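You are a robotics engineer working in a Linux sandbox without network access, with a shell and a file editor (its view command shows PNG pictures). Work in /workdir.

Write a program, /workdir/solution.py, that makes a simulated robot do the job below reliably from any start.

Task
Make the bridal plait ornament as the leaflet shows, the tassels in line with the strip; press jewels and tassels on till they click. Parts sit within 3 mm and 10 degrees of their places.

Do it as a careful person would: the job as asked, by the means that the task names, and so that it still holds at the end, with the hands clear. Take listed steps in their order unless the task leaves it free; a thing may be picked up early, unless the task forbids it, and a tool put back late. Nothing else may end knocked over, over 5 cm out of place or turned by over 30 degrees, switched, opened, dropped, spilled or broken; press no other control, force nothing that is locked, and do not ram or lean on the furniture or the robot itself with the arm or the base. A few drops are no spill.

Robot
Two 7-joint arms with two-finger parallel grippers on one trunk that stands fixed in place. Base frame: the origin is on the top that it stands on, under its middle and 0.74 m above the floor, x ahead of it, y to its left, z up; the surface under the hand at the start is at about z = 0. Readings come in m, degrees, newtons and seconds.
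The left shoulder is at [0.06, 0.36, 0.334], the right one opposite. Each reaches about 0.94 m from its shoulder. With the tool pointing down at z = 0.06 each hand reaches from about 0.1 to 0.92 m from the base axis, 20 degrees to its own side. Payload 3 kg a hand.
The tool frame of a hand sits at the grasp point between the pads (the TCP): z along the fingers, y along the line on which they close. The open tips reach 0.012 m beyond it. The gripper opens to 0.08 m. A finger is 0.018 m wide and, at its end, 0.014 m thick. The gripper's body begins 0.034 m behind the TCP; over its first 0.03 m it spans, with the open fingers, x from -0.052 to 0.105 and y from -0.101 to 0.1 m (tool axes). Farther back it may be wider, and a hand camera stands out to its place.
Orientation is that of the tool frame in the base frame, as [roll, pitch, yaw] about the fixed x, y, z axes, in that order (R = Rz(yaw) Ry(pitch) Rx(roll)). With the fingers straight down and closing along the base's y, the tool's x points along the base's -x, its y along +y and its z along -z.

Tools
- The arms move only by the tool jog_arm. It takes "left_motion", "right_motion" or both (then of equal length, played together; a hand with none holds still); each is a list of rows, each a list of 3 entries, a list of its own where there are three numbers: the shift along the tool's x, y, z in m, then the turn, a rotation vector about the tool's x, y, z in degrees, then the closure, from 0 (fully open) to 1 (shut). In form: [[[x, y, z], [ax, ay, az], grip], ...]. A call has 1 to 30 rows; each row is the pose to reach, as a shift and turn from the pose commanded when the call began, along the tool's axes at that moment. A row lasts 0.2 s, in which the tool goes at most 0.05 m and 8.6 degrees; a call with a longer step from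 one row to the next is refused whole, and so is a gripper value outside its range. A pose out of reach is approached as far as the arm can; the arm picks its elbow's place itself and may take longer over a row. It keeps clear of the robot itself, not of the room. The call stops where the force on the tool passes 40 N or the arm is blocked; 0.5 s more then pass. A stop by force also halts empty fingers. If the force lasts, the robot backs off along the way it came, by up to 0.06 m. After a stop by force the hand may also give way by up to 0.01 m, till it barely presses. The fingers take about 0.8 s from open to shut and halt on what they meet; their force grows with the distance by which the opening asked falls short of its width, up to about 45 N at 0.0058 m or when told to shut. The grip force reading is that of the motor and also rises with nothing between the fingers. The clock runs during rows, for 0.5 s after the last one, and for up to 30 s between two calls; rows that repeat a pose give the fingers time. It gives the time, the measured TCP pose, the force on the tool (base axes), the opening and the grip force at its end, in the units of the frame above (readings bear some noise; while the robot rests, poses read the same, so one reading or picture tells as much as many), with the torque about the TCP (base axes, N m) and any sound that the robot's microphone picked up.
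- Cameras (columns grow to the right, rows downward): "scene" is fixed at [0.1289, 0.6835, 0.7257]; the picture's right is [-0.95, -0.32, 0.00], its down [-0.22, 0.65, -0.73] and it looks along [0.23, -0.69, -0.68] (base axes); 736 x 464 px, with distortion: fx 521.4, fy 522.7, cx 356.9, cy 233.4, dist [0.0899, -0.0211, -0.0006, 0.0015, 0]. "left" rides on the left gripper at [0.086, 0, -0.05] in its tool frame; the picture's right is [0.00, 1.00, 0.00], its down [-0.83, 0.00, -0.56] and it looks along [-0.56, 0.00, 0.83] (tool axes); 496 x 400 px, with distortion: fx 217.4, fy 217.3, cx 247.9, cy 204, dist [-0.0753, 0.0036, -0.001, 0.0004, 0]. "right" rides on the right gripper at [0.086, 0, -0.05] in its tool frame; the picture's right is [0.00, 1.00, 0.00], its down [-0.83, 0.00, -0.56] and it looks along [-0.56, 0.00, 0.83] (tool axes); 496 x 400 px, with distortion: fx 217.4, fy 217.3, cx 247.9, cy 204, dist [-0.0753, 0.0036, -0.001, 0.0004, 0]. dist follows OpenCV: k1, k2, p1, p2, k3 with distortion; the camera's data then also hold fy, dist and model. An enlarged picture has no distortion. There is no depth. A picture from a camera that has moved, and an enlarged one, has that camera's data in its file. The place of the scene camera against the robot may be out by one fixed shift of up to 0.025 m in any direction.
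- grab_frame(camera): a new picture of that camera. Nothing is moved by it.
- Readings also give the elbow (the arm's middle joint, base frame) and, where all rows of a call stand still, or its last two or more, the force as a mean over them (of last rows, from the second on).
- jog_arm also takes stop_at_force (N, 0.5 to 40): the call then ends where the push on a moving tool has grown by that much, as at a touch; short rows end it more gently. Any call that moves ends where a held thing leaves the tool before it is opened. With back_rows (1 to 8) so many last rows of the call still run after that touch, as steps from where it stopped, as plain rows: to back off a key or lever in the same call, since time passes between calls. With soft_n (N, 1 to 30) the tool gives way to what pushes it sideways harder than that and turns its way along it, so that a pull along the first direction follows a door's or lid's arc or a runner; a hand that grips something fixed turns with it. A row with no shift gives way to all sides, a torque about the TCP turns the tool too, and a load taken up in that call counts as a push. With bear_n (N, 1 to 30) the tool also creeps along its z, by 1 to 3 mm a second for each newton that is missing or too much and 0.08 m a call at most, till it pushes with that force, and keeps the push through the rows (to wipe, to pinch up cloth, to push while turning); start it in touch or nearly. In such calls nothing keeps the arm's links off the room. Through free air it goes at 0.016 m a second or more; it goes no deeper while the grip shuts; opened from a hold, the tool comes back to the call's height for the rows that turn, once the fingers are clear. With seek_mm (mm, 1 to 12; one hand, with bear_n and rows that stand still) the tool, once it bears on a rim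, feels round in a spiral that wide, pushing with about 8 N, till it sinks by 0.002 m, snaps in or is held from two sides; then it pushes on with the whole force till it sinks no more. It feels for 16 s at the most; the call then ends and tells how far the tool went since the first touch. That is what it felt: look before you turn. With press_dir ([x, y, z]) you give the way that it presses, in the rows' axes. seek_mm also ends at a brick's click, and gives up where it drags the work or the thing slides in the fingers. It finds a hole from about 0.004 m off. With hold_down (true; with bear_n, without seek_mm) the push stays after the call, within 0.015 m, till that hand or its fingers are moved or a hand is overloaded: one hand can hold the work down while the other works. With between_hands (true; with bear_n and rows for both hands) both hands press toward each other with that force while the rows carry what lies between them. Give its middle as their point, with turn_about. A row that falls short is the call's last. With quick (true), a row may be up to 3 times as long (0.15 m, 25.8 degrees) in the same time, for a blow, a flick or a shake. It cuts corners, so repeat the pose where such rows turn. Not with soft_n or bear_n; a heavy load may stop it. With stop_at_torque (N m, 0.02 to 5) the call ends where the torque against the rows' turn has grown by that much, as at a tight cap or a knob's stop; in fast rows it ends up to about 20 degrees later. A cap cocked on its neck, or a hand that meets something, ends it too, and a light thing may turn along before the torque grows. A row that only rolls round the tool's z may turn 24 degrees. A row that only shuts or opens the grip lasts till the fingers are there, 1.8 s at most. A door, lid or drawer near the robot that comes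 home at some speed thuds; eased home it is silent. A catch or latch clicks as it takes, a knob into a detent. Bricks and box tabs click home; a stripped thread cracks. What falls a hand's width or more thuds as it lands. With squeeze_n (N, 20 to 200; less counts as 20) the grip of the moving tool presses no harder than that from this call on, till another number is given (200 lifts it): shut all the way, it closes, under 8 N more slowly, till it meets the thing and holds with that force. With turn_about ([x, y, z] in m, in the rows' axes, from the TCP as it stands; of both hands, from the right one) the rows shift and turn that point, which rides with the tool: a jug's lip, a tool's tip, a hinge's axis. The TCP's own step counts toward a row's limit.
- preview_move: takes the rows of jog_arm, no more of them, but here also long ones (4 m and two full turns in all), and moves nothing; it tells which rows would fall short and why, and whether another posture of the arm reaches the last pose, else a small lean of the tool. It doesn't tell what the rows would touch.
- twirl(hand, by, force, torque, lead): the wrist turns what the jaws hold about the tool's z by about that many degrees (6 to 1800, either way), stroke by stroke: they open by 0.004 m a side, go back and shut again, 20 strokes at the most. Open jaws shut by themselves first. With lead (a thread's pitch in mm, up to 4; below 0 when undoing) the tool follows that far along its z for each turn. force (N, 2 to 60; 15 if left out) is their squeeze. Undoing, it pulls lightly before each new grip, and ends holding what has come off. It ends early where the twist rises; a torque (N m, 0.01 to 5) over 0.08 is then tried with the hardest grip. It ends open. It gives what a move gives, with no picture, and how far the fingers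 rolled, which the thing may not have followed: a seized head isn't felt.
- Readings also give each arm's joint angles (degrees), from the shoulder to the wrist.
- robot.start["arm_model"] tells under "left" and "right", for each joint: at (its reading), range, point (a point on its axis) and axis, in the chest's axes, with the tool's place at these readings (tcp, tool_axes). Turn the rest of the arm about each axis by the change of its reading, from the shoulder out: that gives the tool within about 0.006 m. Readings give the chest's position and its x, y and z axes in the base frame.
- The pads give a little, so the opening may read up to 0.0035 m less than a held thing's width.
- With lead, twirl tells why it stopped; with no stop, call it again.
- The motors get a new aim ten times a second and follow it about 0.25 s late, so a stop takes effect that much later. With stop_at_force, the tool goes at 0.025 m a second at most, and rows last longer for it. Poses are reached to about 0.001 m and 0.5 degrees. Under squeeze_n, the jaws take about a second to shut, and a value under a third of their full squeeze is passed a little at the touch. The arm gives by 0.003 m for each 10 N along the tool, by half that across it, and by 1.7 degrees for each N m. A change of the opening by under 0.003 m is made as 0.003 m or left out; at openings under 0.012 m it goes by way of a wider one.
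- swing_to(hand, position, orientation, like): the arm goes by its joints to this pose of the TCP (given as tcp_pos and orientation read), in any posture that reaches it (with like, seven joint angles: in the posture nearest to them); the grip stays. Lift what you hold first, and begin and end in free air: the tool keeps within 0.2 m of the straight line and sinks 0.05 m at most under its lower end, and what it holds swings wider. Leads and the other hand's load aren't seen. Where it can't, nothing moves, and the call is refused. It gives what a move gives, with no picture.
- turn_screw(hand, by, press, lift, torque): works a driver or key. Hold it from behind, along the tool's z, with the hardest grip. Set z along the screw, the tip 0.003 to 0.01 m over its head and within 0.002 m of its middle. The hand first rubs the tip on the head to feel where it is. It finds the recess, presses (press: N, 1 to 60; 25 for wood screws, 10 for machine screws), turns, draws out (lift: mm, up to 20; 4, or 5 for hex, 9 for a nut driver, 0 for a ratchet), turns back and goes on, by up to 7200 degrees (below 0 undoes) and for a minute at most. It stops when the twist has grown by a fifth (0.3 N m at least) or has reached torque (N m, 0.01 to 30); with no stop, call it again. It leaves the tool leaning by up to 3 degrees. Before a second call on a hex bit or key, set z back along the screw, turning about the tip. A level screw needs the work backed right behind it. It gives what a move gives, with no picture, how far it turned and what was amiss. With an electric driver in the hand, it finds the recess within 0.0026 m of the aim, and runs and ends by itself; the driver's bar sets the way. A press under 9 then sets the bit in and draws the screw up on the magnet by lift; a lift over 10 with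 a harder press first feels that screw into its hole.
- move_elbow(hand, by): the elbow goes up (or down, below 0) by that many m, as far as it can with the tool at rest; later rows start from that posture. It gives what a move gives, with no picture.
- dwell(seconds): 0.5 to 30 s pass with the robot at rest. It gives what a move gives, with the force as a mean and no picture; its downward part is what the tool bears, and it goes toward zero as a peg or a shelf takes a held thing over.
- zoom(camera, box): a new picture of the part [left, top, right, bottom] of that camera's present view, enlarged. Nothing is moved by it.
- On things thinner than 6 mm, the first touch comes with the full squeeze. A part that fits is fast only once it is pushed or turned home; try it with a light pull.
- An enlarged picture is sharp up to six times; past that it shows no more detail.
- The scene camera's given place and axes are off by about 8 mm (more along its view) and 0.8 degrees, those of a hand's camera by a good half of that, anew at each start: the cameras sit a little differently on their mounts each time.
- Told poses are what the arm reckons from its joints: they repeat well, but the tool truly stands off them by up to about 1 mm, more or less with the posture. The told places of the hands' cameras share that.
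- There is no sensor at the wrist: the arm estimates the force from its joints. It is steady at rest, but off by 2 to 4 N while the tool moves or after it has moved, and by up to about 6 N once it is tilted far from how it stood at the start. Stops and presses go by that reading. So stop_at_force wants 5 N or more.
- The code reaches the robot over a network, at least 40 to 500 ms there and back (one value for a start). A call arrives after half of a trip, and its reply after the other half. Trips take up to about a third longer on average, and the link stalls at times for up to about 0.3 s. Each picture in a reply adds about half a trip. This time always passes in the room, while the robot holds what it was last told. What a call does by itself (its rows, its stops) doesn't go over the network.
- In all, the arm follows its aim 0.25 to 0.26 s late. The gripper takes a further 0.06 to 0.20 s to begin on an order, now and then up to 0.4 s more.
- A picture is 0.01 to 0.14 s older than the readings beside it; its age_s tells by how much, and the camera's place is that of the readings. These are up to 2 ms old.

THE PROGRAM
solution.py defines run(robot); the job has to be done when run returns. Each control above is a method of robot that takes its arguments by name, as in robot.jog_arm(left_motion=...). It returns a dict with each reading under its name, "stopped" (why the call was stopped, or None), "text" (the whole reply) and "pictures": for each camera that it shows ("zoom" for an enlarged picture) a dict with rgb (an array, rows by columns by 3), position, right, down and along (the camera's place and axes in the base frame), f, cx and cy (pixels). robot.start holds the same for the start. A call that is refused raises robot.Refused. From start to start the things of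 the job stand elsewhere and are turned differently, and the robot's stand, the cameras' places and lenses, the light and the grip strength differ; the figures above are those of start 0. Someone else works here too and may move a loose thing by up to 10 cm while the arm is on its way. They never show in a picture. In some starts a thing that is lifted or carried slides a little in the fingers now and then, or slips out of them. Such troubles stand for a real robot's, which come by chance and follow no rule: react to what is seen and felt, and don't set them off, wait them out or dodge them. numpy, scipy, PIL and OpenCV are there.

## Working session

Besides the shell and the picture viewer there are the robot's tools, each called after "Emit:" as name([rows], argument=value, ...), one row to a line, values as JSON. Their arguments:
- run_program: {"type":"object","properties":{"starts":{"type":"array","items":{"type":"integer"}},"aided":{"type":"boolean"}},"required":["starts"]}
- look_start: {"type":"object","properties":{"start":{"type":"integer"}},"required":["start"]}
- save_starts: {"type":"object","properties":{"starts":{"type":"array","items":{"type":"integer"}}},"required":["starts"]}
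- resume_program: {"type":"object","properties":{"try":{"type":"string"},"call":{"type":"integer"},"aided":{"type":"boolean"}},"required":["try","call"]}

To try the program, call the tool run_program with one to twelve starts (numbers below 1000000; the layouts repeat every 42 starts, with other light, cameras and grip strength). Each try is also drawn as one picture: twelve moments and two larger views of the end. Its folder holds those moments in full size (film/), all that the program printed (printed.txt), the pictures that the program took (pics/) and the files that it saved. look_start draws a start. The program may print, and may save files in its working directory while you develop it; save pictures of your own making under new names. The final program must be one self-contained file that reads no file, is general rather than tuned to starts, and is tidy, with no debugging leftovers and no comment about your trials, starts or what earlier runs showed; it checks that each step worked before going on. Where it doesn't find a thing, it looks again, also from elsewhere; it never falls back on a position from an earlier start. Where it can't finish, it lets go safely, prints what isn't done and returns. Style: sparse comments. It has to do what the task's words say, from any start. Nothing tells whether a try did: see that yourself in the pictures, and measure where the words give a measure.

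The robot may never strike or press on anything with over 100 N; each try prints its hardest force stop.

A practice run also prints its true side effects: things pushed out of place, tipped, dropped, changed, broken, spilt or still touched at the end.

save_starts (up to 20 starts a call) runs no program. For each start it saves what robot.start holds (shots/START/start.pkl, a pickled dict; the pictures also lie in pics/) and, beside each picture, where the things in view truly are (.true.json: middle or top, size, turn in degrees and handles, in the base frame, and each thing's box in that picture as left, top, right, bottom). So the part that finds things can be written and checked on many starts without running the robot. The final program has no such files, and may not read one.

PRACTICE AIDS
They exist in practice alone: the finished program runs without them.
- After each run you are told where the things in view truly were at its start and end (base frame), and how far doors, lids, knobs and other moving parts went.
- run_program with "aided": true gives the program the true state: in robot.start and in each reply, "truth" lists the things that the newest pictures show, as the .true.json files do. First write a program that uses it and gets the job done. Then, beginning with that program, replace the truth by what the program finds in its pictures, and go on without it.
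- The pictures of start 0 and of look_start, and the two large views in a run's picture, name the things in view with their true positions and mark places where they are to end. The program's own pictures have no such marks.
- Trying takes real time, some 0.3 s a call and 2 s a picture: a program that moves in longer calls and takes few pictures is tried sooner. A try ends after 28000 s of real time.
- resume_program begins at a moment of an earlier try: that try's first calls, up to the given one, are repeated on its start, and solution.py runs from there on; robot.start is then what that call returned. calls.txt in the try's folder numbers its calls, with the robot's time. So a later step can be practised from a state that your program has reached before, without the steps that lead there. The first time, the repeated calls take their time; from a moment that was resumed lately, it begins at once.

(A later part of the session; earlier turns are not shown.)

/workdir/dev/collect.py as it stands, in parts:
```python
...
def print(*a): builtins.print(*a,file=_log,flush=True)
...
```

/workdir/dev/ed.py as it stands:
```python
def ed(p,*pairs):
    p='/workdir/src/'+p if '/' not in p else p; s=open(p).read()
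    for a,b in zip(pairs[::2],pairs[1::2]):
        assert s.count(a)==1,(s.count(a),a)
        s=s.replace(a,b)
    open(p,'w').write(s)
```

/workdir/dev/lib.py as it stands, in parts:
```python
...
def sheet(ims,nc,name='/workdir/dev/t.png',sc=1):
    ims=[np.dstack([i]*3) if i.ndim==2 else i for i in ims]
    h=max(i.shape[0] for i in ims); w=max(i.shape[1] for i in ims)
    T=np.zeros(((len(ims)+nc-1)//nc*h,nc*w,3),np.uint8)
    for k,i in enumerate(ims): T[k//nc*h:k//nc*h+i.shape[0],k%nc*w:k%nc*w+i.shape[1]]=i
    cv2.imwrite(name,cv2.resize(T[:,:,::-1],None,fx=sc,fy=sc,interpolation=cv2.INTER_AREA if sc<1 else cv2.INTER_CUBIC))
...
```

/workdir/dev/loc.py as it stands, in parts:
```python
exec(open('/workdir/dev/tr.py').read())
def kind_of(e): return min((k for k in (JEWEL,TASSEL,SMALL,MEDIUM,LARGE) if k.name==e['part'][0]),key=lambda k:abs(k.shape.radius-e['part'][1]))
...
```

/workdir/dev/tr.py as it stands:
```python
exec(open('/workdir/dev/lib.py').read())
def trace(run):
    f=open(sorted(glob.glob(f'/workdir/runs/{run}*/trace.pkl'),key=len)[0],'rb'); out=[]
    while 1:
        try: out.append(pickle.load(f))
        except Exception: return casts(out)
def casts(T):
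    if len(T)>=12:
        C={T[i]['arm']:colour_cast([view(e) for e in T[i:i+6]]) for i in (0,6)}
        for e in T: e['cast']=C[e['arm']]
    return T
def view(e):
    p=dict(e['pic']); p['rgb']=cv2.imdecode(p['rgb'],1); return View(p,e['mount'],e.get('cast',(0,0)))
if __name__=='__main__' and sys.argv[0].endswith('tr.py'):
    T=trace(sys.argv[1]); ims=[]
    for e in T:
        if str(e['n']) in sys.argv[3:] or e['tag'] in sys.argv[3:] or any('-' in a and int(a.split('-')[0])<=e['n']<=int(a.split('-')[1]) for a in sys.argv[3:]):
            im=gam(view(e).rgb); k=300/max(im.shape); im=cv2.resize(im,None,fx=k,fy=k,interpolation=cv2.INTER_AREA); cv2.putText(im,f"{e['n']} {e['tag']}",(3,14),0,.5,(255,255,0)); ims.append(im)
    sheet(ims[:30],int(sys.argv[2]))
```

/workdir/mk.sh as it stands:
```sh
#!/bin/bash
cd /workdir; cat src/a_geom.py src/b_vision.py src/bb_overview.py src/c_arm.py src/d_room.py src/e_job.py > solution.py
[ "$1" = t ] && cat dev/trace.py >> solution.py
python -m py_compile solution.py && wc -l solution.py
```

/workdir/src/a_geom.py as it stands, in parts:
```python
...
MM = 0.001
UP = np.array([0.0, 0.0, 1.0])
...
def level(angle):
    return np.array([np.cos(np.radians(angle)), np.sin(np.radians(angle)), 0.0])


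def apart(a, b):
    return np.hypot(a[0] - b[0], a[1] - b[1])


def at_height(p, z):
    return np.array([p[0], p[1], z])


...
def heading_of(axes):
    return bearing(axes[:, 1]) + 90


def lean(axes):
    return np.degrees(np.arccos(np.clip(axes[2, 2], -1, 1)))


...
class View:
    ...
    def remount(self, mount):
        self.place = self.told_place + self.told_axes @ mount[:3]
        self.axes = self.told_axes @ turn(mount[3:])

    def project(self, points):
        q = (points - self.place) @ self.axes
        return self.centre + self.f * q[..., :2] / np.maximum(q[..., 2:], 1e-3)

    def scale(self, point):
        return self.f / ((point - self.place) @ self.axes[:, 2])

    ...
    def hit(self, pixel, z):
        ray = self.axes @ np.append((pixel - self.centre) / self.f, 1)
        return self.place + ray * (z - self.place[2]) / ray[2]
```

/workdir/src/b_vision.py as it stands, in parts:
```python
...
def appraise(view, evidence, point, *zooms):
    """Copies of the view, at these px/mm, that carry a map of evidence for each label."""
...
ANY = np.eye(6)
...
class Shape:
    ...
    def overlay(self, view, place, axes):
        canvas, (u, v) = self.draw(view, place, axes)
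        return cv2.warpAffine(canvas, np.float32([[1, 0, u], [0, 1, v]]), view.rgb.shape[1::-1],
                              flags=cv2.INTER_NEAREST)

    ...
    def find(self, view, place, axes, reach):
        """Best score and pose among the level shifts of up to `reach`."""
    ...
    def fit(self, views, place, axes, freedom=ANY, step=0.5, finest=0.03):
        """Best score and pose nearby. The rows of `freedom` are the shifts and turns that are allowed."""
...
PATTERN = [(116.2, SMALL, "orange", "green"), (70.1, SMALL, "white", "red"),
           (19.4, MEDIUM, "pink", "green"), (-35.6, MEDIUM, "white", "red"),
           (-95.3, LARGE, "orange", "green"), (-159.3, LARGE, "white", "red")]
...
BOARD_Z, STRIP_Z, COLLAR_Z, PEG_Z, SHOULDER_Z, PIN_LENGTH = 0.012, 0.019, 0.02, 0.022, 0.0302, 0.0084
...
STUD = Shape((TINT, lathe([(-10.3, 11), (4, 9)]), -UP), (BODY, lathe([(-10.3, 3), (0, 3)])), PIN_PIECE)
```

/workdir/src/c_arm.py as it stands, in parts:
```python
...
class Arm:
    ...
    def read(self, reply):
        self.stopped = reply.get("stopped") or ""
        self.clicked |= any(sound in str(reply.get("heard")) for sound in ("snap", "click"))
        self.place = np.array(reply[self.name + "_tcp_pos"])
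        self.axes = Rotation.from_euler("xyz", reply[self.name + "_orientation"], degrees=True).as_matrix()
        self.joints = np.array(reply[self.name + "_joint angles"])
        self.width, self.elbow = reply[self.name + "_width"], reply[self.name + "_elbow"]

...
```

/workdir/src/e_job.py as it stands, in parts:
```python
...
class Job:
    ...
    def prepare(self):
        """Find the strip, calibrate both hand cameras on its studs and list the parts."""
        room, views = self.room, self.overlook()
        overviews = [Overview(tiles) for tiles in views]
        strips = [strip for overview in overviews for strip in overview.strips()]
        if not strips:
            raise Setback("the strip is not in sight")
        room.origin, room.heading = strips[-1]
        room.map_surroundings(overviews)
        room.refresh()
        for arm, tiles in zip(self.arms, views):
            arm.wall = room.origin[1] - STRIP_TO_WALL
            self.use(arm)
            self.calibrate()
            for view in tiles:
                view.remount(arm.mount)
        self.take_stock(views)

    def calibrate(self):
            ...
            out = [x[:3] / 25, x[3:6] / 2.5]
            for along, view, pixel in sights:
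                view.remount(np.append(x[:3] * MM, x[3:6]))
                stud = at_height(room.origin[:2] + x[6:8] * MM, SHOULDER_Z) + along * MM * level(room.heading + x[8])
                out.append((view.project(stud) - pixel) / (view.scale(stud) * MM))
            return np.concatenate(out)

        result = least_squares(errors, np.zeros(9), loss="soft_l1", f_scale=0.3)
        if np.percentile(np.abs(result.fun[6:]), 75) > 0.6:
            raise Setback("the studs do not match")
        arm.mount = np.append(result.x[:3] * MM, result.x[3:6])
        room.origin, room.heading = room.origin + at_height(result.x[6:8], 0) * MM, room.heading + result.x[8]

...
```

```bash
cd /workdir && cat dev/lib.py; python dev/tr.py 052_start2043 6 24-52; cat > dev/cal.py <<'E'
exec(open('/workdir/dev/tr.py').read())
T=trace(sys.argv[1])
for e in T:
    if e['tag']!='calibrate' or e['n']>int(sys.argv[2]): continue
    v=view(e); stud=v.hit(np.array(v.rgb.shape[1::-1])/2,SHOULDER_Z)
    coarse,fine=appraise(v,stud_evidence,stud,2,8)
    score,place,_=STUD.fit([fine],*STUD.find(coarse,stud,np.eye(3),0.02)[1:],ANY[:2])
    print(e['n'],e['arm'],np.round(e['cast'],2),round(score,1),np.round(place*1000,1),np.round(v.project(place)),v.rgb.shape,np.round(e['strip'][0]*1000),round(e['strip'][1],1))
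E
python dev/cal.py 052_start2043 60
```

```text
import pickle,glob,time,sys
for _f in sorted(glob.glob('/workdir/src/[a-y]*.py')): exec(compile(open(_f).read(),_f,'exec'))
np.set_printoptions(suppress=True,precision=2,linewidth=200)
def datasets():
    for f in sorted(glob.glob('/workdir/runs/0*/data.pkl')): yield int(f.split('start')[1].split('/')[0]),pickle.load(open(f,'rb'))
def sheet(ims,nc,name='/workdir/dev/t.png',sc=1):
    ims=[np.dstack([i]*3) if i.ndim==2 else i for i in ims]
    h=max(i.shape[0] for i in ims); w=max(i.shape[1] for i in ims)
    T=np.zeros(((len(ims)+nc-1)//nc*h,nc*w,3),np.uint8)
    for k,i in enumerate(ims): T[k//nc*h:k//nc*h+i.shape[0],k%nc*w:k%nc*w+i.shape[1]]=i
    cv2.imwrite(name,cv2.resize(T[:,:,::-1],None,fx=sc,fy=sc,interpolation=cv2.INTER_AREA if sc<1 else cv2.INTER_CUBIC))
def overlay(view,shape,p,A,crop=None):
    c,(u,v)=shape.draw(view,p,A); im=(255*(view.rgb/255.)**0.7).astype(np.uint8)
    L=cv2.warpAffine(c,np.float32([[1,0,u],[0,1,v]]),im.shape[1::-1],flags=cv2.INTER_NEAREST)
    e=(L!=np.roll(L,1,0))|(L!=np.roll(L,1,1)); im[e]=(255,0,255)
    if crop: 
        q=view.project(p); im=cv2.getRectSubPix(im,(crop,crop),(float(round(q[0]))+.5,float(round(q[1]))+.5))
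    return im
def closeups(nm):
    M=pickle.load(open('/workdir/dev/mounts.pkl','rb')); out=[]
    for s,D in datasets():
        for t,arm,ps in D['parts']:
            if nm in t['name']: out.append((s,arm,t,[View(p,M[s,arm]) for p in ps],(s,arm) not in ((15,'right'),(25,'right'),(37,'right'),(31,'right'))))
    return out
def gam(im): return (255*(im/255.)**0.7).astype(np.uint8)
24 left [-0.03  0.02] 53.7 [ 348.1 -117.8   30.2] [299. 203.] (394, 496, 3) [ 348. -196.    0.] 89.8
25 left [-0.03  0.02] 64.7 [348.6 -70.1  30.2] [307. 207.] (394, 496, 3) [ 348. -196.    0.] 89.8
26 left [-0.03  0.02] 62.2 [ 347.7 -170.1   30.2] [294. 206.] (394, 496, 3) [ 348. -196.    0.] 89.8
29 left [-0.03  0.02] 34.8 [ 351.5 -167.3   30.2] [306. 166.] (394, 496, 3) [ 348. -196.    0.] 89.8
30 left [-0.03  0.02] 59.9 [ 350.8 -224.7   30.2] [297. 170.] (394, 496, 3) [ 348. -196.    0.] 89.8
31 left [-0.03  0.02] 44.3 [ 352.1 -114.2   30.2] [317. 152.] (394, 496, 3) [ 348. -196.    0.] 89.8
34 left [-0.03  0.02] 73.2 [ 354.  -116.    30.2] [296. 149.] (394, 496, 3) [ 348. -196.    0.] 89.8
35 left [-0.03  0.02] 44.5 [354.4 -67.9  30.2] [297. 128.] (394, 496, 3) [ 348. -196.    0.] 89.8
36 left [-0.03  0.02] 87.0 [ 353.6 -168.5   30.2] [292. 165.] (394, 496, 3) [ 348. -196.    0.] 89.8
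39 left [-0.03  0.02] 32.9 [ 358.3 -119.    30.2] [239. 116.] (394, 496, 3) [ 348. -196.    0.] 89.8
40 left [-0.03  0.02] 60.9 [ 358.  -171.8   30.2] [263. 131.] (394, 496, 3) [ 348. -196.    0.] 89.8
41 left [-0.03  0.02] 40.2 [359.1 -71.8  30.2] [221. 109.] (394, 496, 3) [ 348. -196.    0.] 89.8
45 left [-0.03  0.02] 55.3 [ 354.1 -124.2   30.2] [219. 181.] (394, 496, 3) [ 348. -196.    0.] 89.8
46 left [-0.03  0.02] 64.5 [354.9 -77.9  30.2] [217. 183.] (394, 496, 3) [ 348. -196.    0.] 89.8
47 left [-0.03  0.02] 41.9 [ 353.5 -176.8   30.2] [228. 174.] (394, 496, 3) [ 348. -196.    0.] 89.8
50 left [-0.03  0.02] 31.7 [ 351.4 -122.8   30.2] [228. 198.] (394, 496, 3) [ 348. -196.    0.] 89.8
51 left [-0.03  0.02] 60.0 [352.1 -74.3  30.2] [221. 203.] (394, 496, 3) [ 348. -196.    0.] 89.8
52 left [-0.03  0.02] 49.7 [ 350.7 -177.4   30.2] [243. 186.] (394, 496, 3) [ 348. -196.    0.] 89.8
```

View /workdir/dev/t.png

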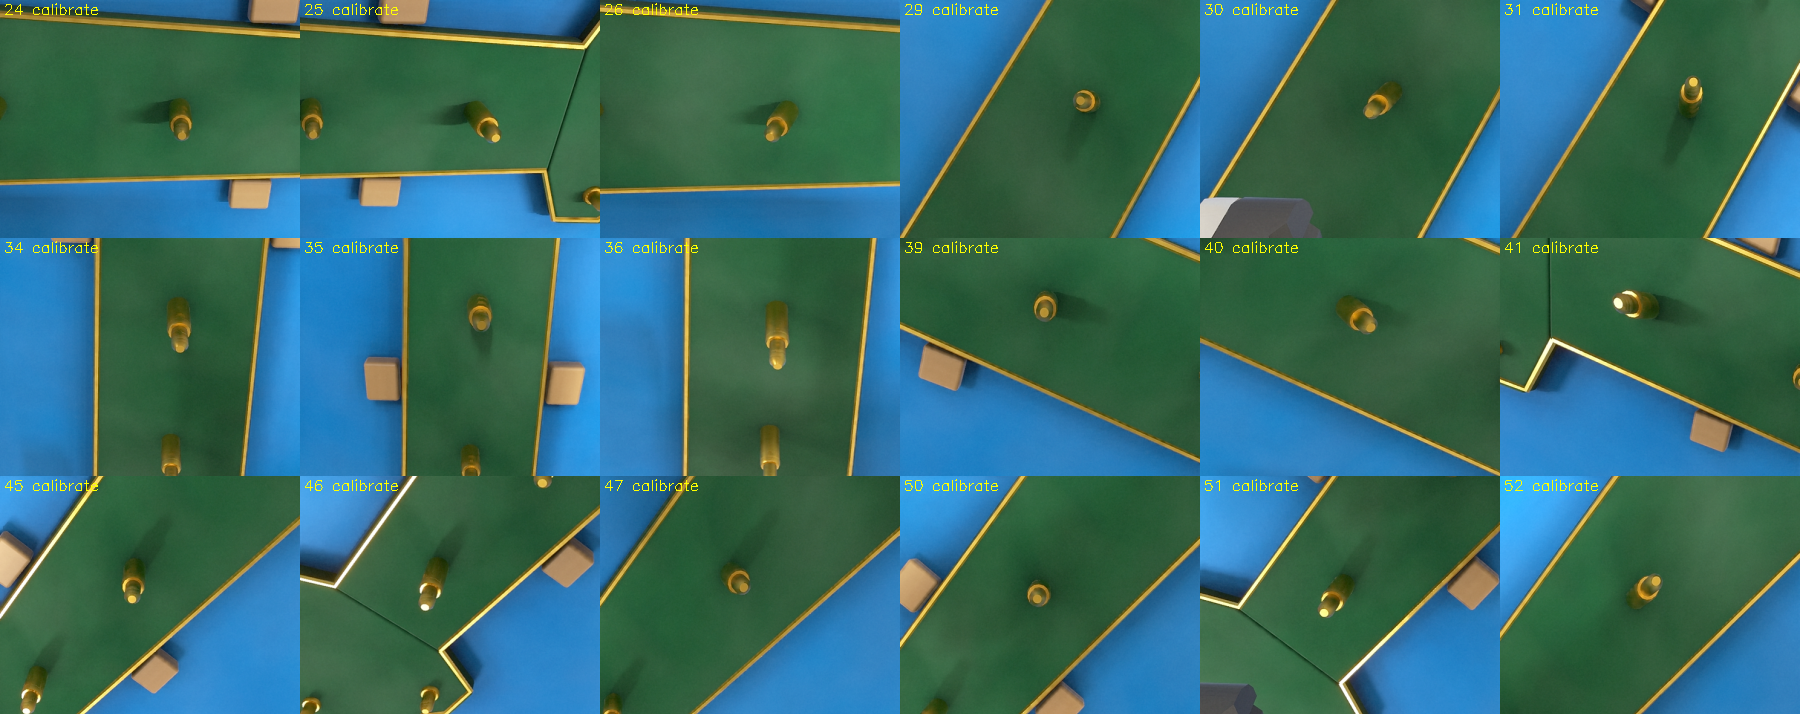

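```bash
cd /workdir && cat > dev/cal.py <<'E'
exec(open('/workdir/dev/tr.py').read())
def fit(sights,origin,heading,extra=0,**kw):
    def errors(x):
        out = [x[:3] / 25, x[3:6] / 2.5]
        for along, v, pixel,f0 in sights:
            v.remount(np.append(x[:3] * MM, x[3:6]))
            if extra: v.f=f0*(1+x[9]/100)
            stud = at_height(origin[:2] + x[6:8] * MM, SHOULDER_Z) + along * MM * level(heading + x[8])
            out.append((v.project(stud) - pixel) / (v.scale(stud) * MM))
        return np.concatenate(out)
    return least_squares(errors, np.zeros(9+extra), **kw)
for run in sys.argv[1:]:
  for d in sorted(glob.glob(f'/workdir/runs/{run}*/trace.pkl')):
    name=d.split('/')[3]; T=trace(name); groups=[]; last=None
    for e in T:
        key=(e['tag'],e['arm'])
        if e['tag']=='calibrate':
            if key!=last: groups.append([])
            groups[-1].append(e)
        last=key
    for G in groups:
        S=[]; origin,heading=G[0]['strip']
        for e in G:
            v=view(e); stud=v.hit(np.array(v.rgb.shape[1::-1])/2,SHOULDER_Z)
            along=min((p[0] for p in PATTERN),key=lambda a:apart(origin+a*MM*level(heading),stud)); stud=origin+along*MM*level(heading)+SHOULDER_Z*UP
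            coarse,fine=appraise(v,stud_evidence,stud,2,8)
            score,place,_=STUD.fit([fine],*STUD.find(coarse,stud,np.eye(3),0.02)[1:],ANY[:2]); px=v.project(place)
            if score>20 and min(*px,*(v.rgb.shape[1::-1]-px))>50: S.append((along,v,px,v.f))
        r=fit(S,origin,heading,loss="soft_l1",f_scale=0.3)
        print(name,G[0]['arm'],len(S),'p75 %.2f max %.2f'%(np.percentile(np.abs(r.fun[6:]),75),np.abs(r.fun[6:]).max()),r.x.round(1),r.nfev,r.status,flush=True)
        if len(sys.argv)==2 and 'start' in run: print(r.fun[6:].reshape(-1,2).T.round(1))
E
python dev/cal.py 052_start2043
```

```text
052_start2043 left 18 p75 0.75 max 1.67 [-3.   1.6  7.  -0.4  0.5 -0.2  4.3  5.8  0.1] 14 2
[[ 0.1  0.  -0.2  0.1  0.1 -0.2  0.3  0.4  0.2  0.7  0.3 -0.   0.1 -0.3 -0.1 -0.8 -0.8 -1.7]
 [-0.3 -0.5 -0.1 -0.9 -0.6 -1.2  0.5  1.   0.3  0.4  0.3  0.5  0.4  1.3  0.6 -1.6 -1.  -1. ]]
052_start2043 left 18 p75 0.80 max 1.63 [-2.9  1.5  7.2 -0.4  0.5 -0.3  6.   6.6  0.1] 18 2
[[ 0.3 -0.   0.   0.   0.  -0.2  0.3  0.3  0.3  0.9  0.5 -0.  -0.  -0.4 -0.1 -1.  -0.8 -1.6]
 [-0.4 -0.5 -0.2 -0.8 -0.2 -1.1  0.7  0.8  0.3  0.6  0.8  0.8  0.3  1.   0.2 -1.4 -0.7 -1. ]]
052_start2043 left 18 p75 0.84 max 1.68 [-2.3  1.9  7.2 -0.3  0.3 -0.3  4.3  6.2 -0. ] 15 2
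[[ 0.2 -0.1 -0.1  0.1  0.2 -0.   0.3  0.5  0.2  0.7  0.3 -0.1  0.  -0.2 -0.2 -1.  -0.8 -1.7]
 [-0.5 -0.6 -0.6 -0.6 -0.2 -0.9  0.9  1.   0.6  0.5  0.5  0.5  0.5  1.4  0.5 -1.6 -1.2 -1.1]]
052_start2043 left 18 p75 0.78 max 1.82 [-2.8  1.7  7.1 -0.4  0.4 -0.   4.6  5.5 -0. ] 18 2
[[ 0.2 -0.  -0.1  0.2  0.  -0.1  0.3  0.4  0.1  0.7  0.4 -0.1  0.1 -0.3 -0.2 -0.9 -0.9 -1.8]
 [-0.4 -0.6 -0.2 -0.7 -0.3 -0.8  0.7  0.8  0.4  0.7  0.7  0.8  0.3  1.2  0.2 -1.6 -1.1 -1.1]]
```

```bash
cd /workdir && python - <<'E'
s=open('dev/cal.py').read()
s=s.replace("if extra: v.f=f0*(1+x[9]/100)","v.f=f0*(1+x[9]/100) if extra==1 else f0").replace("SHOULDER_Z) + along","SHOULDER_Z+(x[9]*MM if extra==2 else 0)) + along").replace("np.zeros(9+extra)","np.zeros(9+(extra>0))")
s=s.replace("r.nfev,r.status,flush=True)","*['| %.2f %.1f'%(np.percentile(np.abs(q.fun[6:]),75),q.x[9]) for q in (fit(S,origin,heading,k,loss='soft_l1',f_scale=.3) for k in (1,2))],flush=True)")
open('dev/cal.py','w').write(s)
E
python dev/cal.py 050 051 052
```

```text
050_start2031 left 18 p75 0.13 max 0.27 [ 3.2  1.   5.9 -0.5 -0.1  0.3 -5.9  8.6  0.2] | 0.13 0.3 | 0.13 0.0
050_start2031 right 18 p75 0.23 max 0.39 [ 3.3 -3.4  1.9  0.4  0.3  0.  -0.2 -0.2 -0.2] | 0.19 -1.6 | 0.17 -1.0
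050_start2032 left 18 p75 0.14 max 0.51 [-0.6  0.7 -0.4 -0.   0.3  0.3 -1.2  6.  -0.1] | 0.14 -0.1 | 0.14 -0.6
050_start2032 right 18 p75 0.15 max 0.30 [ 1.5  0.9 -2.3  0.4  0.1  0.1 -0.4 -0.9  0.2] | 0.12 -1.3 | 0.15 -0.1
050_start2033 left 18 p75 0.14 max 0.32 [-4.3 -1.4 -7.1 -0.2  0.2 -0.1 -4.9  5.4  0.2] | 0.14 -0.0 | 0.12 0.2
050_start2033 right 18 p75 0.13 max 0.47 [-2.4 -2.3 -6.4  0.2  0.4 -0.2  0.1  0.2  0.1] | 0.12 -0.8 | 0.13 -0.0
050_start2034 left 18 p75 0.13 max 0.30 [ 6.9 -1.7 -1.   0.4 -0.1 -0.3  1.7  3.1 -0.2] | 0.12 -0.3 | 0.11 -0.4
050_start2034 right 18 p75 0.14 max 0.39 [ 3.5  0.7 -2.7 -0.2 -0.6  0.1 -0.3 -0.   0.1] | 0.13 -0.2 | 0.14 -0.4
050_start2035 left 18 p75 0.19 max 0.33 [ 0.   0.2 -4.2 -0.8 -0.4 -0.3  4.6  2.9  0.4] | 0.21 -0.7 | 0.16 -0.9
050_start2035 right 18 p75 0.23 max 0.46 [-0.6  2.6  7.4 -0.2  0.3  0.  -0.6 -1.2 -0.3] | 0.19 -2.0 | 0.19 -0.8
050_start2036 left 18 p75 0.33 max 0.90 [-5.   1.9 -6.1  0.5 -0.4 -0.   2.2  6.5  0.5] | 0.31 0.4 | 0.19 1.1
050_start2036 right 18 p75 0.29 max 0.92 [ 1.9 -0.8 -5.4 -0.4  0.1 -0.8 -0.6 -1.1  0.1] | 0.31 0.3 | 0.32 -0.9
051_start2037 left 18 p75 0.12 max 0.28 [-0.9  4.4 -1.8 -0.6  0.1 -0.2  0.8  3.5  0.4] | 0.11 -0.6 | 0.12 0.3
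051_start2037 right 18 p75 0.15 max 0.35 [ 0.6  1.5 -6.2 -0.1  0.  -0.6  0.1  0.2  0.2] | 0.14 0.5 | 0.15 0.1
051_start2038 left 18 p75 0.15 max 0.31 [ 2.1  3.  -5.3 -0.2 -0.4  0.   1.1  3.9  0. ] | 0.14 -0.3 | 0.13 0.5
051_start2038 right 18 p75 0.16 max 0.27 [ 1.   2.1  3.   0.1  0.3  0.3  0.1  0.  -0.2] | 0.14 -0.8 | 0.16 -0.2
051_start2039 left 18 p75 0.12 max 0.25 [-4.5  1.4  5.2 -0.1  0.5 -0.2 -1.7 -1.2  0.4] | 0.12 -0.4 | 0.09 -0.4
051_start2039 right 18 p75 0.24 max 0.52 [-4.7 -3.9  2.  -0.2  0.2 -0.3 -0.  -0.5  0. ] | 0.22 -1.4 | 0.09 -1.5
051_start2040 left 18 p75 0.11 max 0.31 [ 2.6  3.  -5.5  0.1 -0.1 -0.1 -0.3 -1.   0.2] | 0.10 0.7 | 0.11 0.1
051_start2040 right 18 p75 0.14 max 0.27 [-1.3  0.   2.6 -0.2 -0.2 -0.2 -0.2 -0.2 -0. ] | 0.14 0.5 | 0.14 0.1
051_start2041 left 18 p75 0.12 max 0.29 [-3.3 -0.9  6.9 -0.6  0.3  0.2 -3.5  2.2  0.4] | 0.12 -1.0 | 0.11 -0.3
051_start2041 right 18 p75 0.14 max 0.41 [ 0.4 -4.3  3.5 -0.   0.2 -0.  -0.1 -0.7 -0.3] | 0.13 -0.4 | 0.11 -0.8
051_start2042 left 18 p75 0.17 max 0.66 [ 1.5  2.4 -0.5 -0.1 -0.3  0.1 -8.4  2.8  0.3] | 0.16 0.5 | 0.11 -0.8
051_start2042 right 18 p75 0.11 max 0.40 [-1.7 -5.9 -8.4  0.  -0.1  0.  -0.2 -0.9 -0.4] | 0.12 -0.7 | 0.06 -0.7
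052_start2043 left 18 p75 0.75 max 1.67 [-3.   1.6  7.  -0.4  0.5 -0.2  4.3  5.8  0.1] | 0.76 -3.0 | 0.48 -3.7
052_start2043 left 18 p75 0.80 max 1.63 [-2.9  1.5  7.2 -0.4  0.5 -0.3  6.   6.6  0.1] | 0.73 -3.5 | 0.46 -3.5
052_start2043 left 18 p75 0.84 max 1.68 [-2.3  1.9  7.2 -0.3  0.3 -0.3  4.3  6.2 -0. ] | 0.83 -3.1 | 0.55 -3.8
052_start2043 left 18 p75 0.78 max 1.82 [-2.8  1.7  7.1 -0.4  0.4 -0.   4.6  5.5 -0. ] | 0.72 -3.5 | 0.49 -3.4
052_start2044 left 18 p75 0.27 max 1.40 [ 2.8 -0.2  4.9  0.   0.1 -0.6  1.   4.4  0.3] | 0.22 -1.6 | 0.23 -0.9
052_start2044 right 18 p75 0.24 max 0.78 [ 1.4  3.4 -1.9  0.4  0.2 -0.1  0.1 -0.9 -0.2] | 0.24 -0.1 | 0.25 0.4
052_start2045 left 18 p75 0.12 max 0.23 [-0.8  4.1  2.1 -0.2 -0.2  0.1  0.9  1.7  0.1] | 0.11 -0.5 | 0.14 -0.2
052_start2045 right 18 p75 0.18 max 0.39 [ -2.2  -1.8 -13.5  -0.7  -0.1  -0.2   0.3  -0.5   0.1] | 0.16 1.3 | 0.13 0.5
052_start2046 left 18 p75 0.23 max 0.87 [ 1.1 -1.4  5.8  0.5 -0.4  0.4  0.4 12.5 -0.4] | 0.24 -0.2 | 0.23 -1.1
052_start2046 right 18 p75 0.10 max 0.22 [ 5.2 -2.2 -4.4 -0.4 -0.1  0.4  0.2 -0.5 -0.1] | 0.10 -0.1 | 0.11 -0.3
052_start2047 left 18 p75 0.23 max 0.77 [-2.3 -3.9  6.4 -0.  -0.1 -0.3  3.2  5.   0. ] | 0.24 0.3 | 0.22 -0.8
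052_start2047 right 18 p75 0.12 max 0.46 [-0.4  1.2 -0.3 -0.4  0.3  0.1  0.2 -0.2  0. ] | 0.11 -0.6 | 0.10 -0.2
052_start2048 left 18 p75 0.09 max 0.23 [ 2.5  2.6 -6.6 -0.3  0.5  0.6  1.4  2.  -0.6] | 0.09 -0.5 | 0.10 0.2
052_start2048 right 18 p75 0.12 max 0.29 [ 1.5 -0.8 -1.7 -0.2 -0.4  0.5 -0.4  0.4  0. ] | 0.12 -0.7 | 0.12 -0.0
```

```bash
cd /workdir && cat > dev/cal2.py <<'E'
exec(open('/workdir/dev/cal.py').read().split('for run in sys.argv')[0])
for name in sys.argv[1:]:
    T=trace(name); G=[e for e in T if e['tag']=='calibrate'][:18]
    S=[]; origin,heading=G[0]['strip']
    for e in G:
        v=view(e); stud=v.hit(np.array(v.rgb.shape[1::-1])/2,SHOULDER_Z)
        along=min((p[0] for p in PATTERN),key=lambda a:apart(origin+a*MM*level(heading),stud)); stud=origin+along*MM*level(heading)+SHOULDER_Z*UP
        coarse,fine=appraise(v,stud_evidence,stud,2,8)
        score,place,_=STUD.fit([fine],*STUD.find(coarse,stud,np.eye(3),0.02)[1:],ANY[:2]); px=v.project(place)
        S.append((along,v,px,v.f)); e['ov']=overlay(v,STUD,place,np.eye(3),150)
    sheet([e['ov'] for e in G],6,sc=2)
    r=fit([s for i,s in enumerate(S) if i//3 in (0,2,3,4)],origin,heading); x=r.x; print(x.round(1),np.abs(r.fun[6:]).max())
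    for e,(along,v,px,f) in zip(G,S):
        v.remount(np.append(x[:3]*MM,x[3:6])); stud=at_height(origin[:2]+x[6:8]*MM,SHOULDER_Z)+along*MM*level(heading+x[8])
        P,A=e['tool']; print(e['n'],(v.hit(px,SHOULDER_Z)-stud)[:2]*1000,P*1000,round(heading_of(A)),round(lean(-A),1),(v.told_place-P)@A*1000,e['pic'].get('age_s'))
E
python dev/cal2.py 052_start2043 052_start2044
```

```text
[ 0.7  2.8  6.7 -0.1 -0.9 -0.6  4.2  5.7 -0.3] 0.5987794411830968
24 [0.26 0.01] [ 378.2 -124.7  119.8] 181 0.1 [ 86.31  -0.46 -50.  ] 0.04
25 [ 0.09 -0.07] [ 378.2 -124.7  119.8] 181 0.1 [ 86.31  -0.46 -50.1 ] 0.043
26 [ 0.53 -0.22] [ 378.2 -124.7  119.8] 181 0.1 [ 86.31  -0.46 -50.1 ] 0.044
29 [ 0.62 -1.12] [ 397.5 -208.    95.3] 121 24.9 [ 86.35  -0.85 -50.32] 0.015
30 [ 0.82 -1.46] [ 397.5 -208.    95.3] 121 24.9 [ 86.4   -0.85 -50.41] 0.028
31 [ 0.58 -0.88] [ 397.5 -208.    95.3] 121 24.9 [ 86.4   -0.85 -50.41] 0.042
34 [-0.12  0.17] [ 347.7 -125.4   90.9] 91 0.0 [ 86.01  -0.6  -50.4 ] 0.046
35 [-0.11  0.57] [ 347.7 -125.4   90.9] 91 0.0 [ 86.01  -0.6  -50.3 ] 0.039
36 [-0.08  0.13] [ 347.7 -125.4   90.9] 91 0.0 [ 86.01  -0.6  -50.3 ] 0.043
39 [-0.24  0.05] [ 291.7 -146.8  100.2] 21 0.1 [ 85.91  -0.7  -50.2 ] 0.027
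40 [-0.12 -0.16] [ 291.7 -146.8  100.2] 21 0.1 [ 85.91  -0.7  -50.2 ] 0.031
41 [0.1  0.04] [ 291.7 -146.8  100.2] 21 0.1 [ 85.91  -0.7  -50.2 ] 0.034
45 [-0.16  0.17] [ 335.2 -110.2  120. ] -49 0.1 [ 86.19  -0.61 -50.1 ] 0.036
46 [ 0.07 -0.54] [ 335.2 -110.2  120. ] -49 0.1 [ 86.19  -0.61 -50.  ] 0.016
47 [-0.15 -0.31] [ 335.2 -110.2  120. ] -49 0.1 [ 86.25  -0.69 -50.  ] 0.02
50 [-2.86  0.75] [316.4 -88.1  76.6] -50 20.0 [ 86.29  -0.96 -50.33] 0.04
51 [-2.81  0.94] [316.4 -88.1  76.6] -50 20.0 [ 86.39  -1.04 -50.4 ] 0.044
52 [-2.75 -0.53] [316.4 -88.1  76.6] -50 20.0 [ 86.39  -1.04 -50.4 ] 0.037
[ 3.2 -0.5  5.1 -0.1 -0.  -0.6  1.   4.5  0.3] 0.21517483860637096
24 [0.09 0.01] [382.1 -87.8 120.4] 183 0.3 [ 86.41  -0.65 -50.15] 0.109
25 [ 0.09 -0.08] [382.1 -87.8 120.4] 183 0.3 [ 86.51  -0.55 -50.15] 0.108
26 [ 0.2 -0.1] [382.1 -87.8 120.4] 183 0.3 [ 86.41  -0.56 -50.15] 0.097
29 [ 0.41 -0.32] [ 404.7 -170.3   95.9] 123 25.0 [ 85.76  -0.55 -50.04] 0.113
30 [ 0.52 -0.11] [ 404.7 -170.3   95.9] 123 25.0 [ 85.76  -0.55 -50.04] 0.099
31 [ 0.96 -1.39] [ 404.7 -170.3   95.9] 123 25.0 [ 85.84  -0.49 -50.01] 0.094
34 [-0.02  0.03] [351.8 -88.8  90.8] 93 0.1 [ 85.95  -0.55 -50.25] 0.103
35 [-0.15  0.03] [351.8 -88.8  90.8] 93 0.1 [ 85.96  -0.65 -50.15] 0.112
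36 [-0.08  0.25] [351.8 -88.8  90.8] 93 0.1 [ 85.96  -0.65 -50.15] 0.101
39 [0.   0.03] [ 296.7 -112.5  100.5] 23 0.1 [ 86.13  -0.67 -50.45] 0.093
40 [0.18 0.08] [ 296.7 -112.5  100.5] 23 0.1 [ 86.13  -0.67 -50.35] 0.112
41 [ 0.17 -0.01] [ 296.7 -112.5  100.5] 23 0.1 [ 86.13  -0.67 -50.35] 0.121
45 [-0.13  0.08] [338.6 -74.8 120.4] -47 0.2 [ 86.05  -0.6  -50.3 ] 0.091
46 [-0.11 -0.13] [338.6 -74.8 120.4] -47 0.2 [ 86.05  -0.6  -50.2 ] 0.114
47 [-0.24 -0.07] [338.6 -74.8 120.4] -47 0.2 [ 86.05  -0.6  -50.2 ] 0.103
50 [-0.28  0.02] [318.7 -53.4  76.7] -47 20.2 [ 86.1   -0.4  -49.84] 0.12
51 [-0.23 -0.49] [318.7 -53.4  76.7] -47 20.2 [ 86.1   -0.26 -49.83] 0.099
52 [-0.38 -0.23] [318.7 -53.4  76.7] -47 20.2 [ 86.1   -0.26 -49.83] 0.121
```

```bash
cd /workdir && python dev/cal2.py 052_start2043 >/dev/null; ls runs/052_start2043 runs/052_start2043/pics | head -30; grep -h "^ *[0-9]* *[0-9]* cal " runs/0[3-5]*/log.txt | wc -l
```

```text
runs/052_start2043:
calls.txt
film
film.png
log.txt
pics
printed.txt
solution.py
trace.pkl

runs/052_start2043/pics:
000_left.json
000_left.png
000_right.json
000_right.png
000_scene.json
000_scene.png
006_zoom.json
006_zoom.png
007_zoom.json
007_zoom.png
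008_zoom.json
008_zoom.png
009_zoom.json
009_zoom.png
010_zoom.json
010_zoom.png
011_zoom.json
011_zoom.png
015_zoom.json
187
```

View /workdir/dev/t.png

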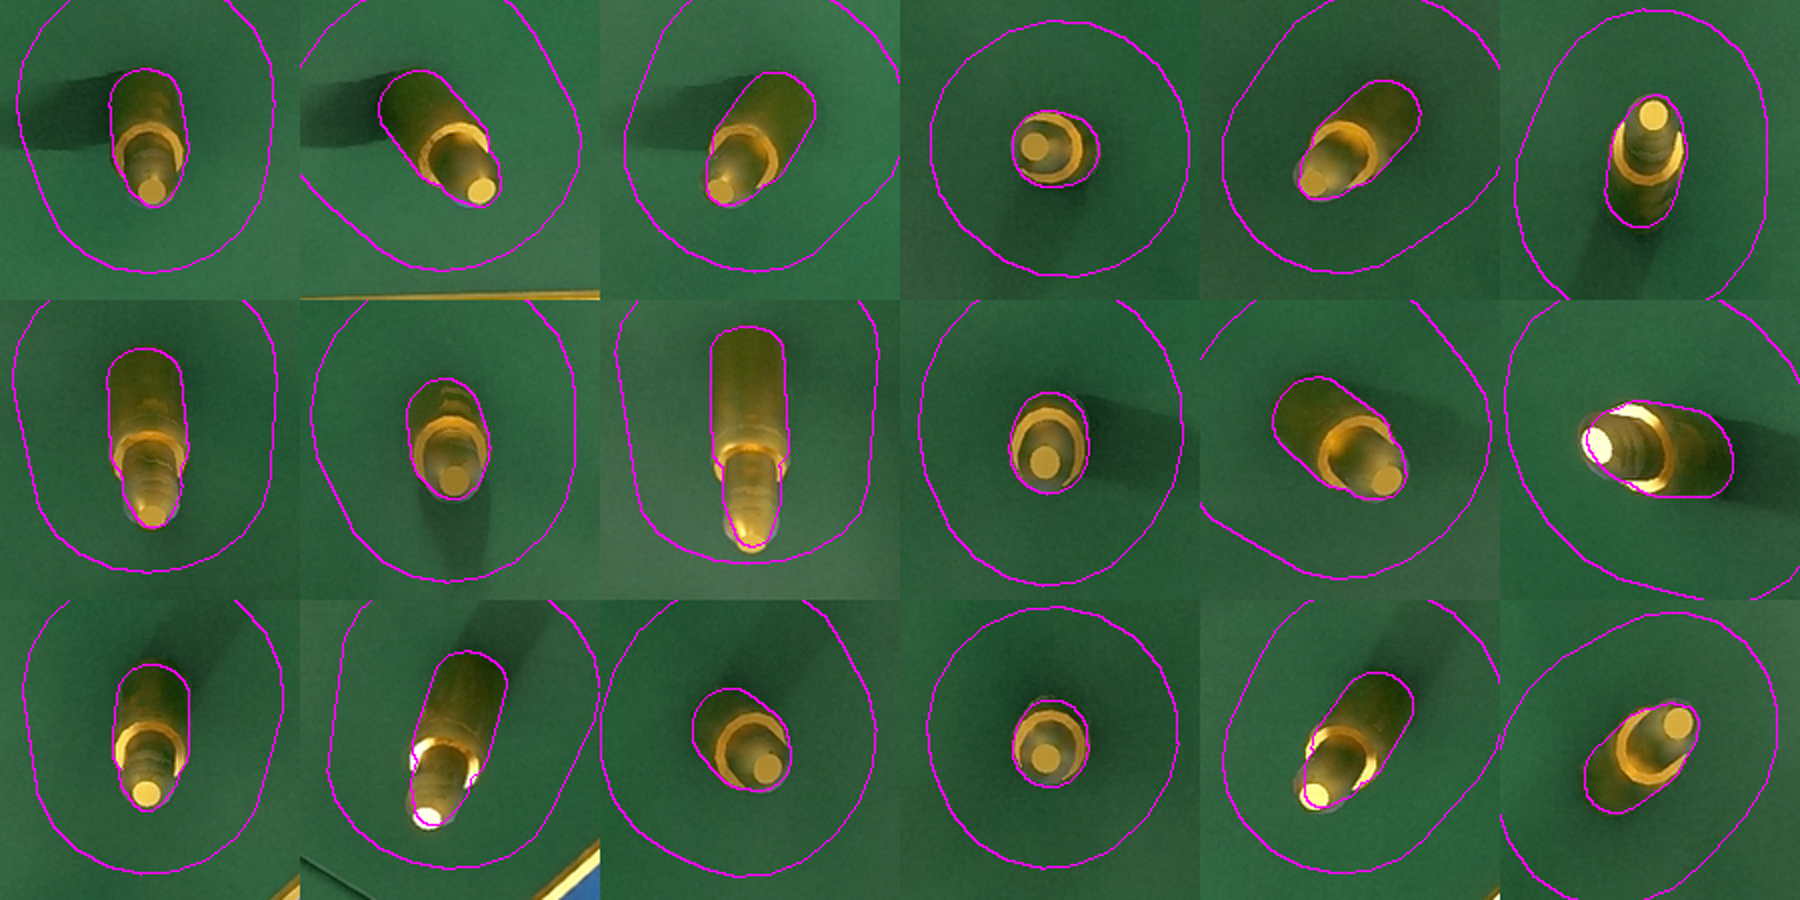

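```bash
cd /workdir && python - <<'E'
exec(open('dev/ed.py').read())
ed('e_job.py','75) > 0.6:','75) > 1.5:')
E
./mk.sh t; python dev/cal.py 04 2>&1 | awk '$5>0.27'
```

```text
1752 solution.py
041_start39 left 18 p75 0.31 max 1.20 [3.6 2.8 7.7 0.1 0.2 0.1 7.  0.4 0.2] | 0.26 -0.7 | 0.31 -1.1
043_start79 right 18 p75 0.47 max 1.07 [-1.   2.   4.7  0.7  1.5 -0.3  0.2 -0.6  0.6] | 0.46 0.3 | 0.42 1.3
045_start1001 right 18 p75 0.29 max 0.73 [-2.8  1.6 -6.6 -0.3  0.4 -0.   0.4 -0.3 -0.1] | 0.30 1.2 | 0.18 1.3
047_start2026 left 18 p75 0.31 max 1.03 [ 6.7 -0.8  9.  -0.1  0.  -0.1 -1.9 -2.  -0.2] | 0.31 -0.1 | 0.29 0.6
```

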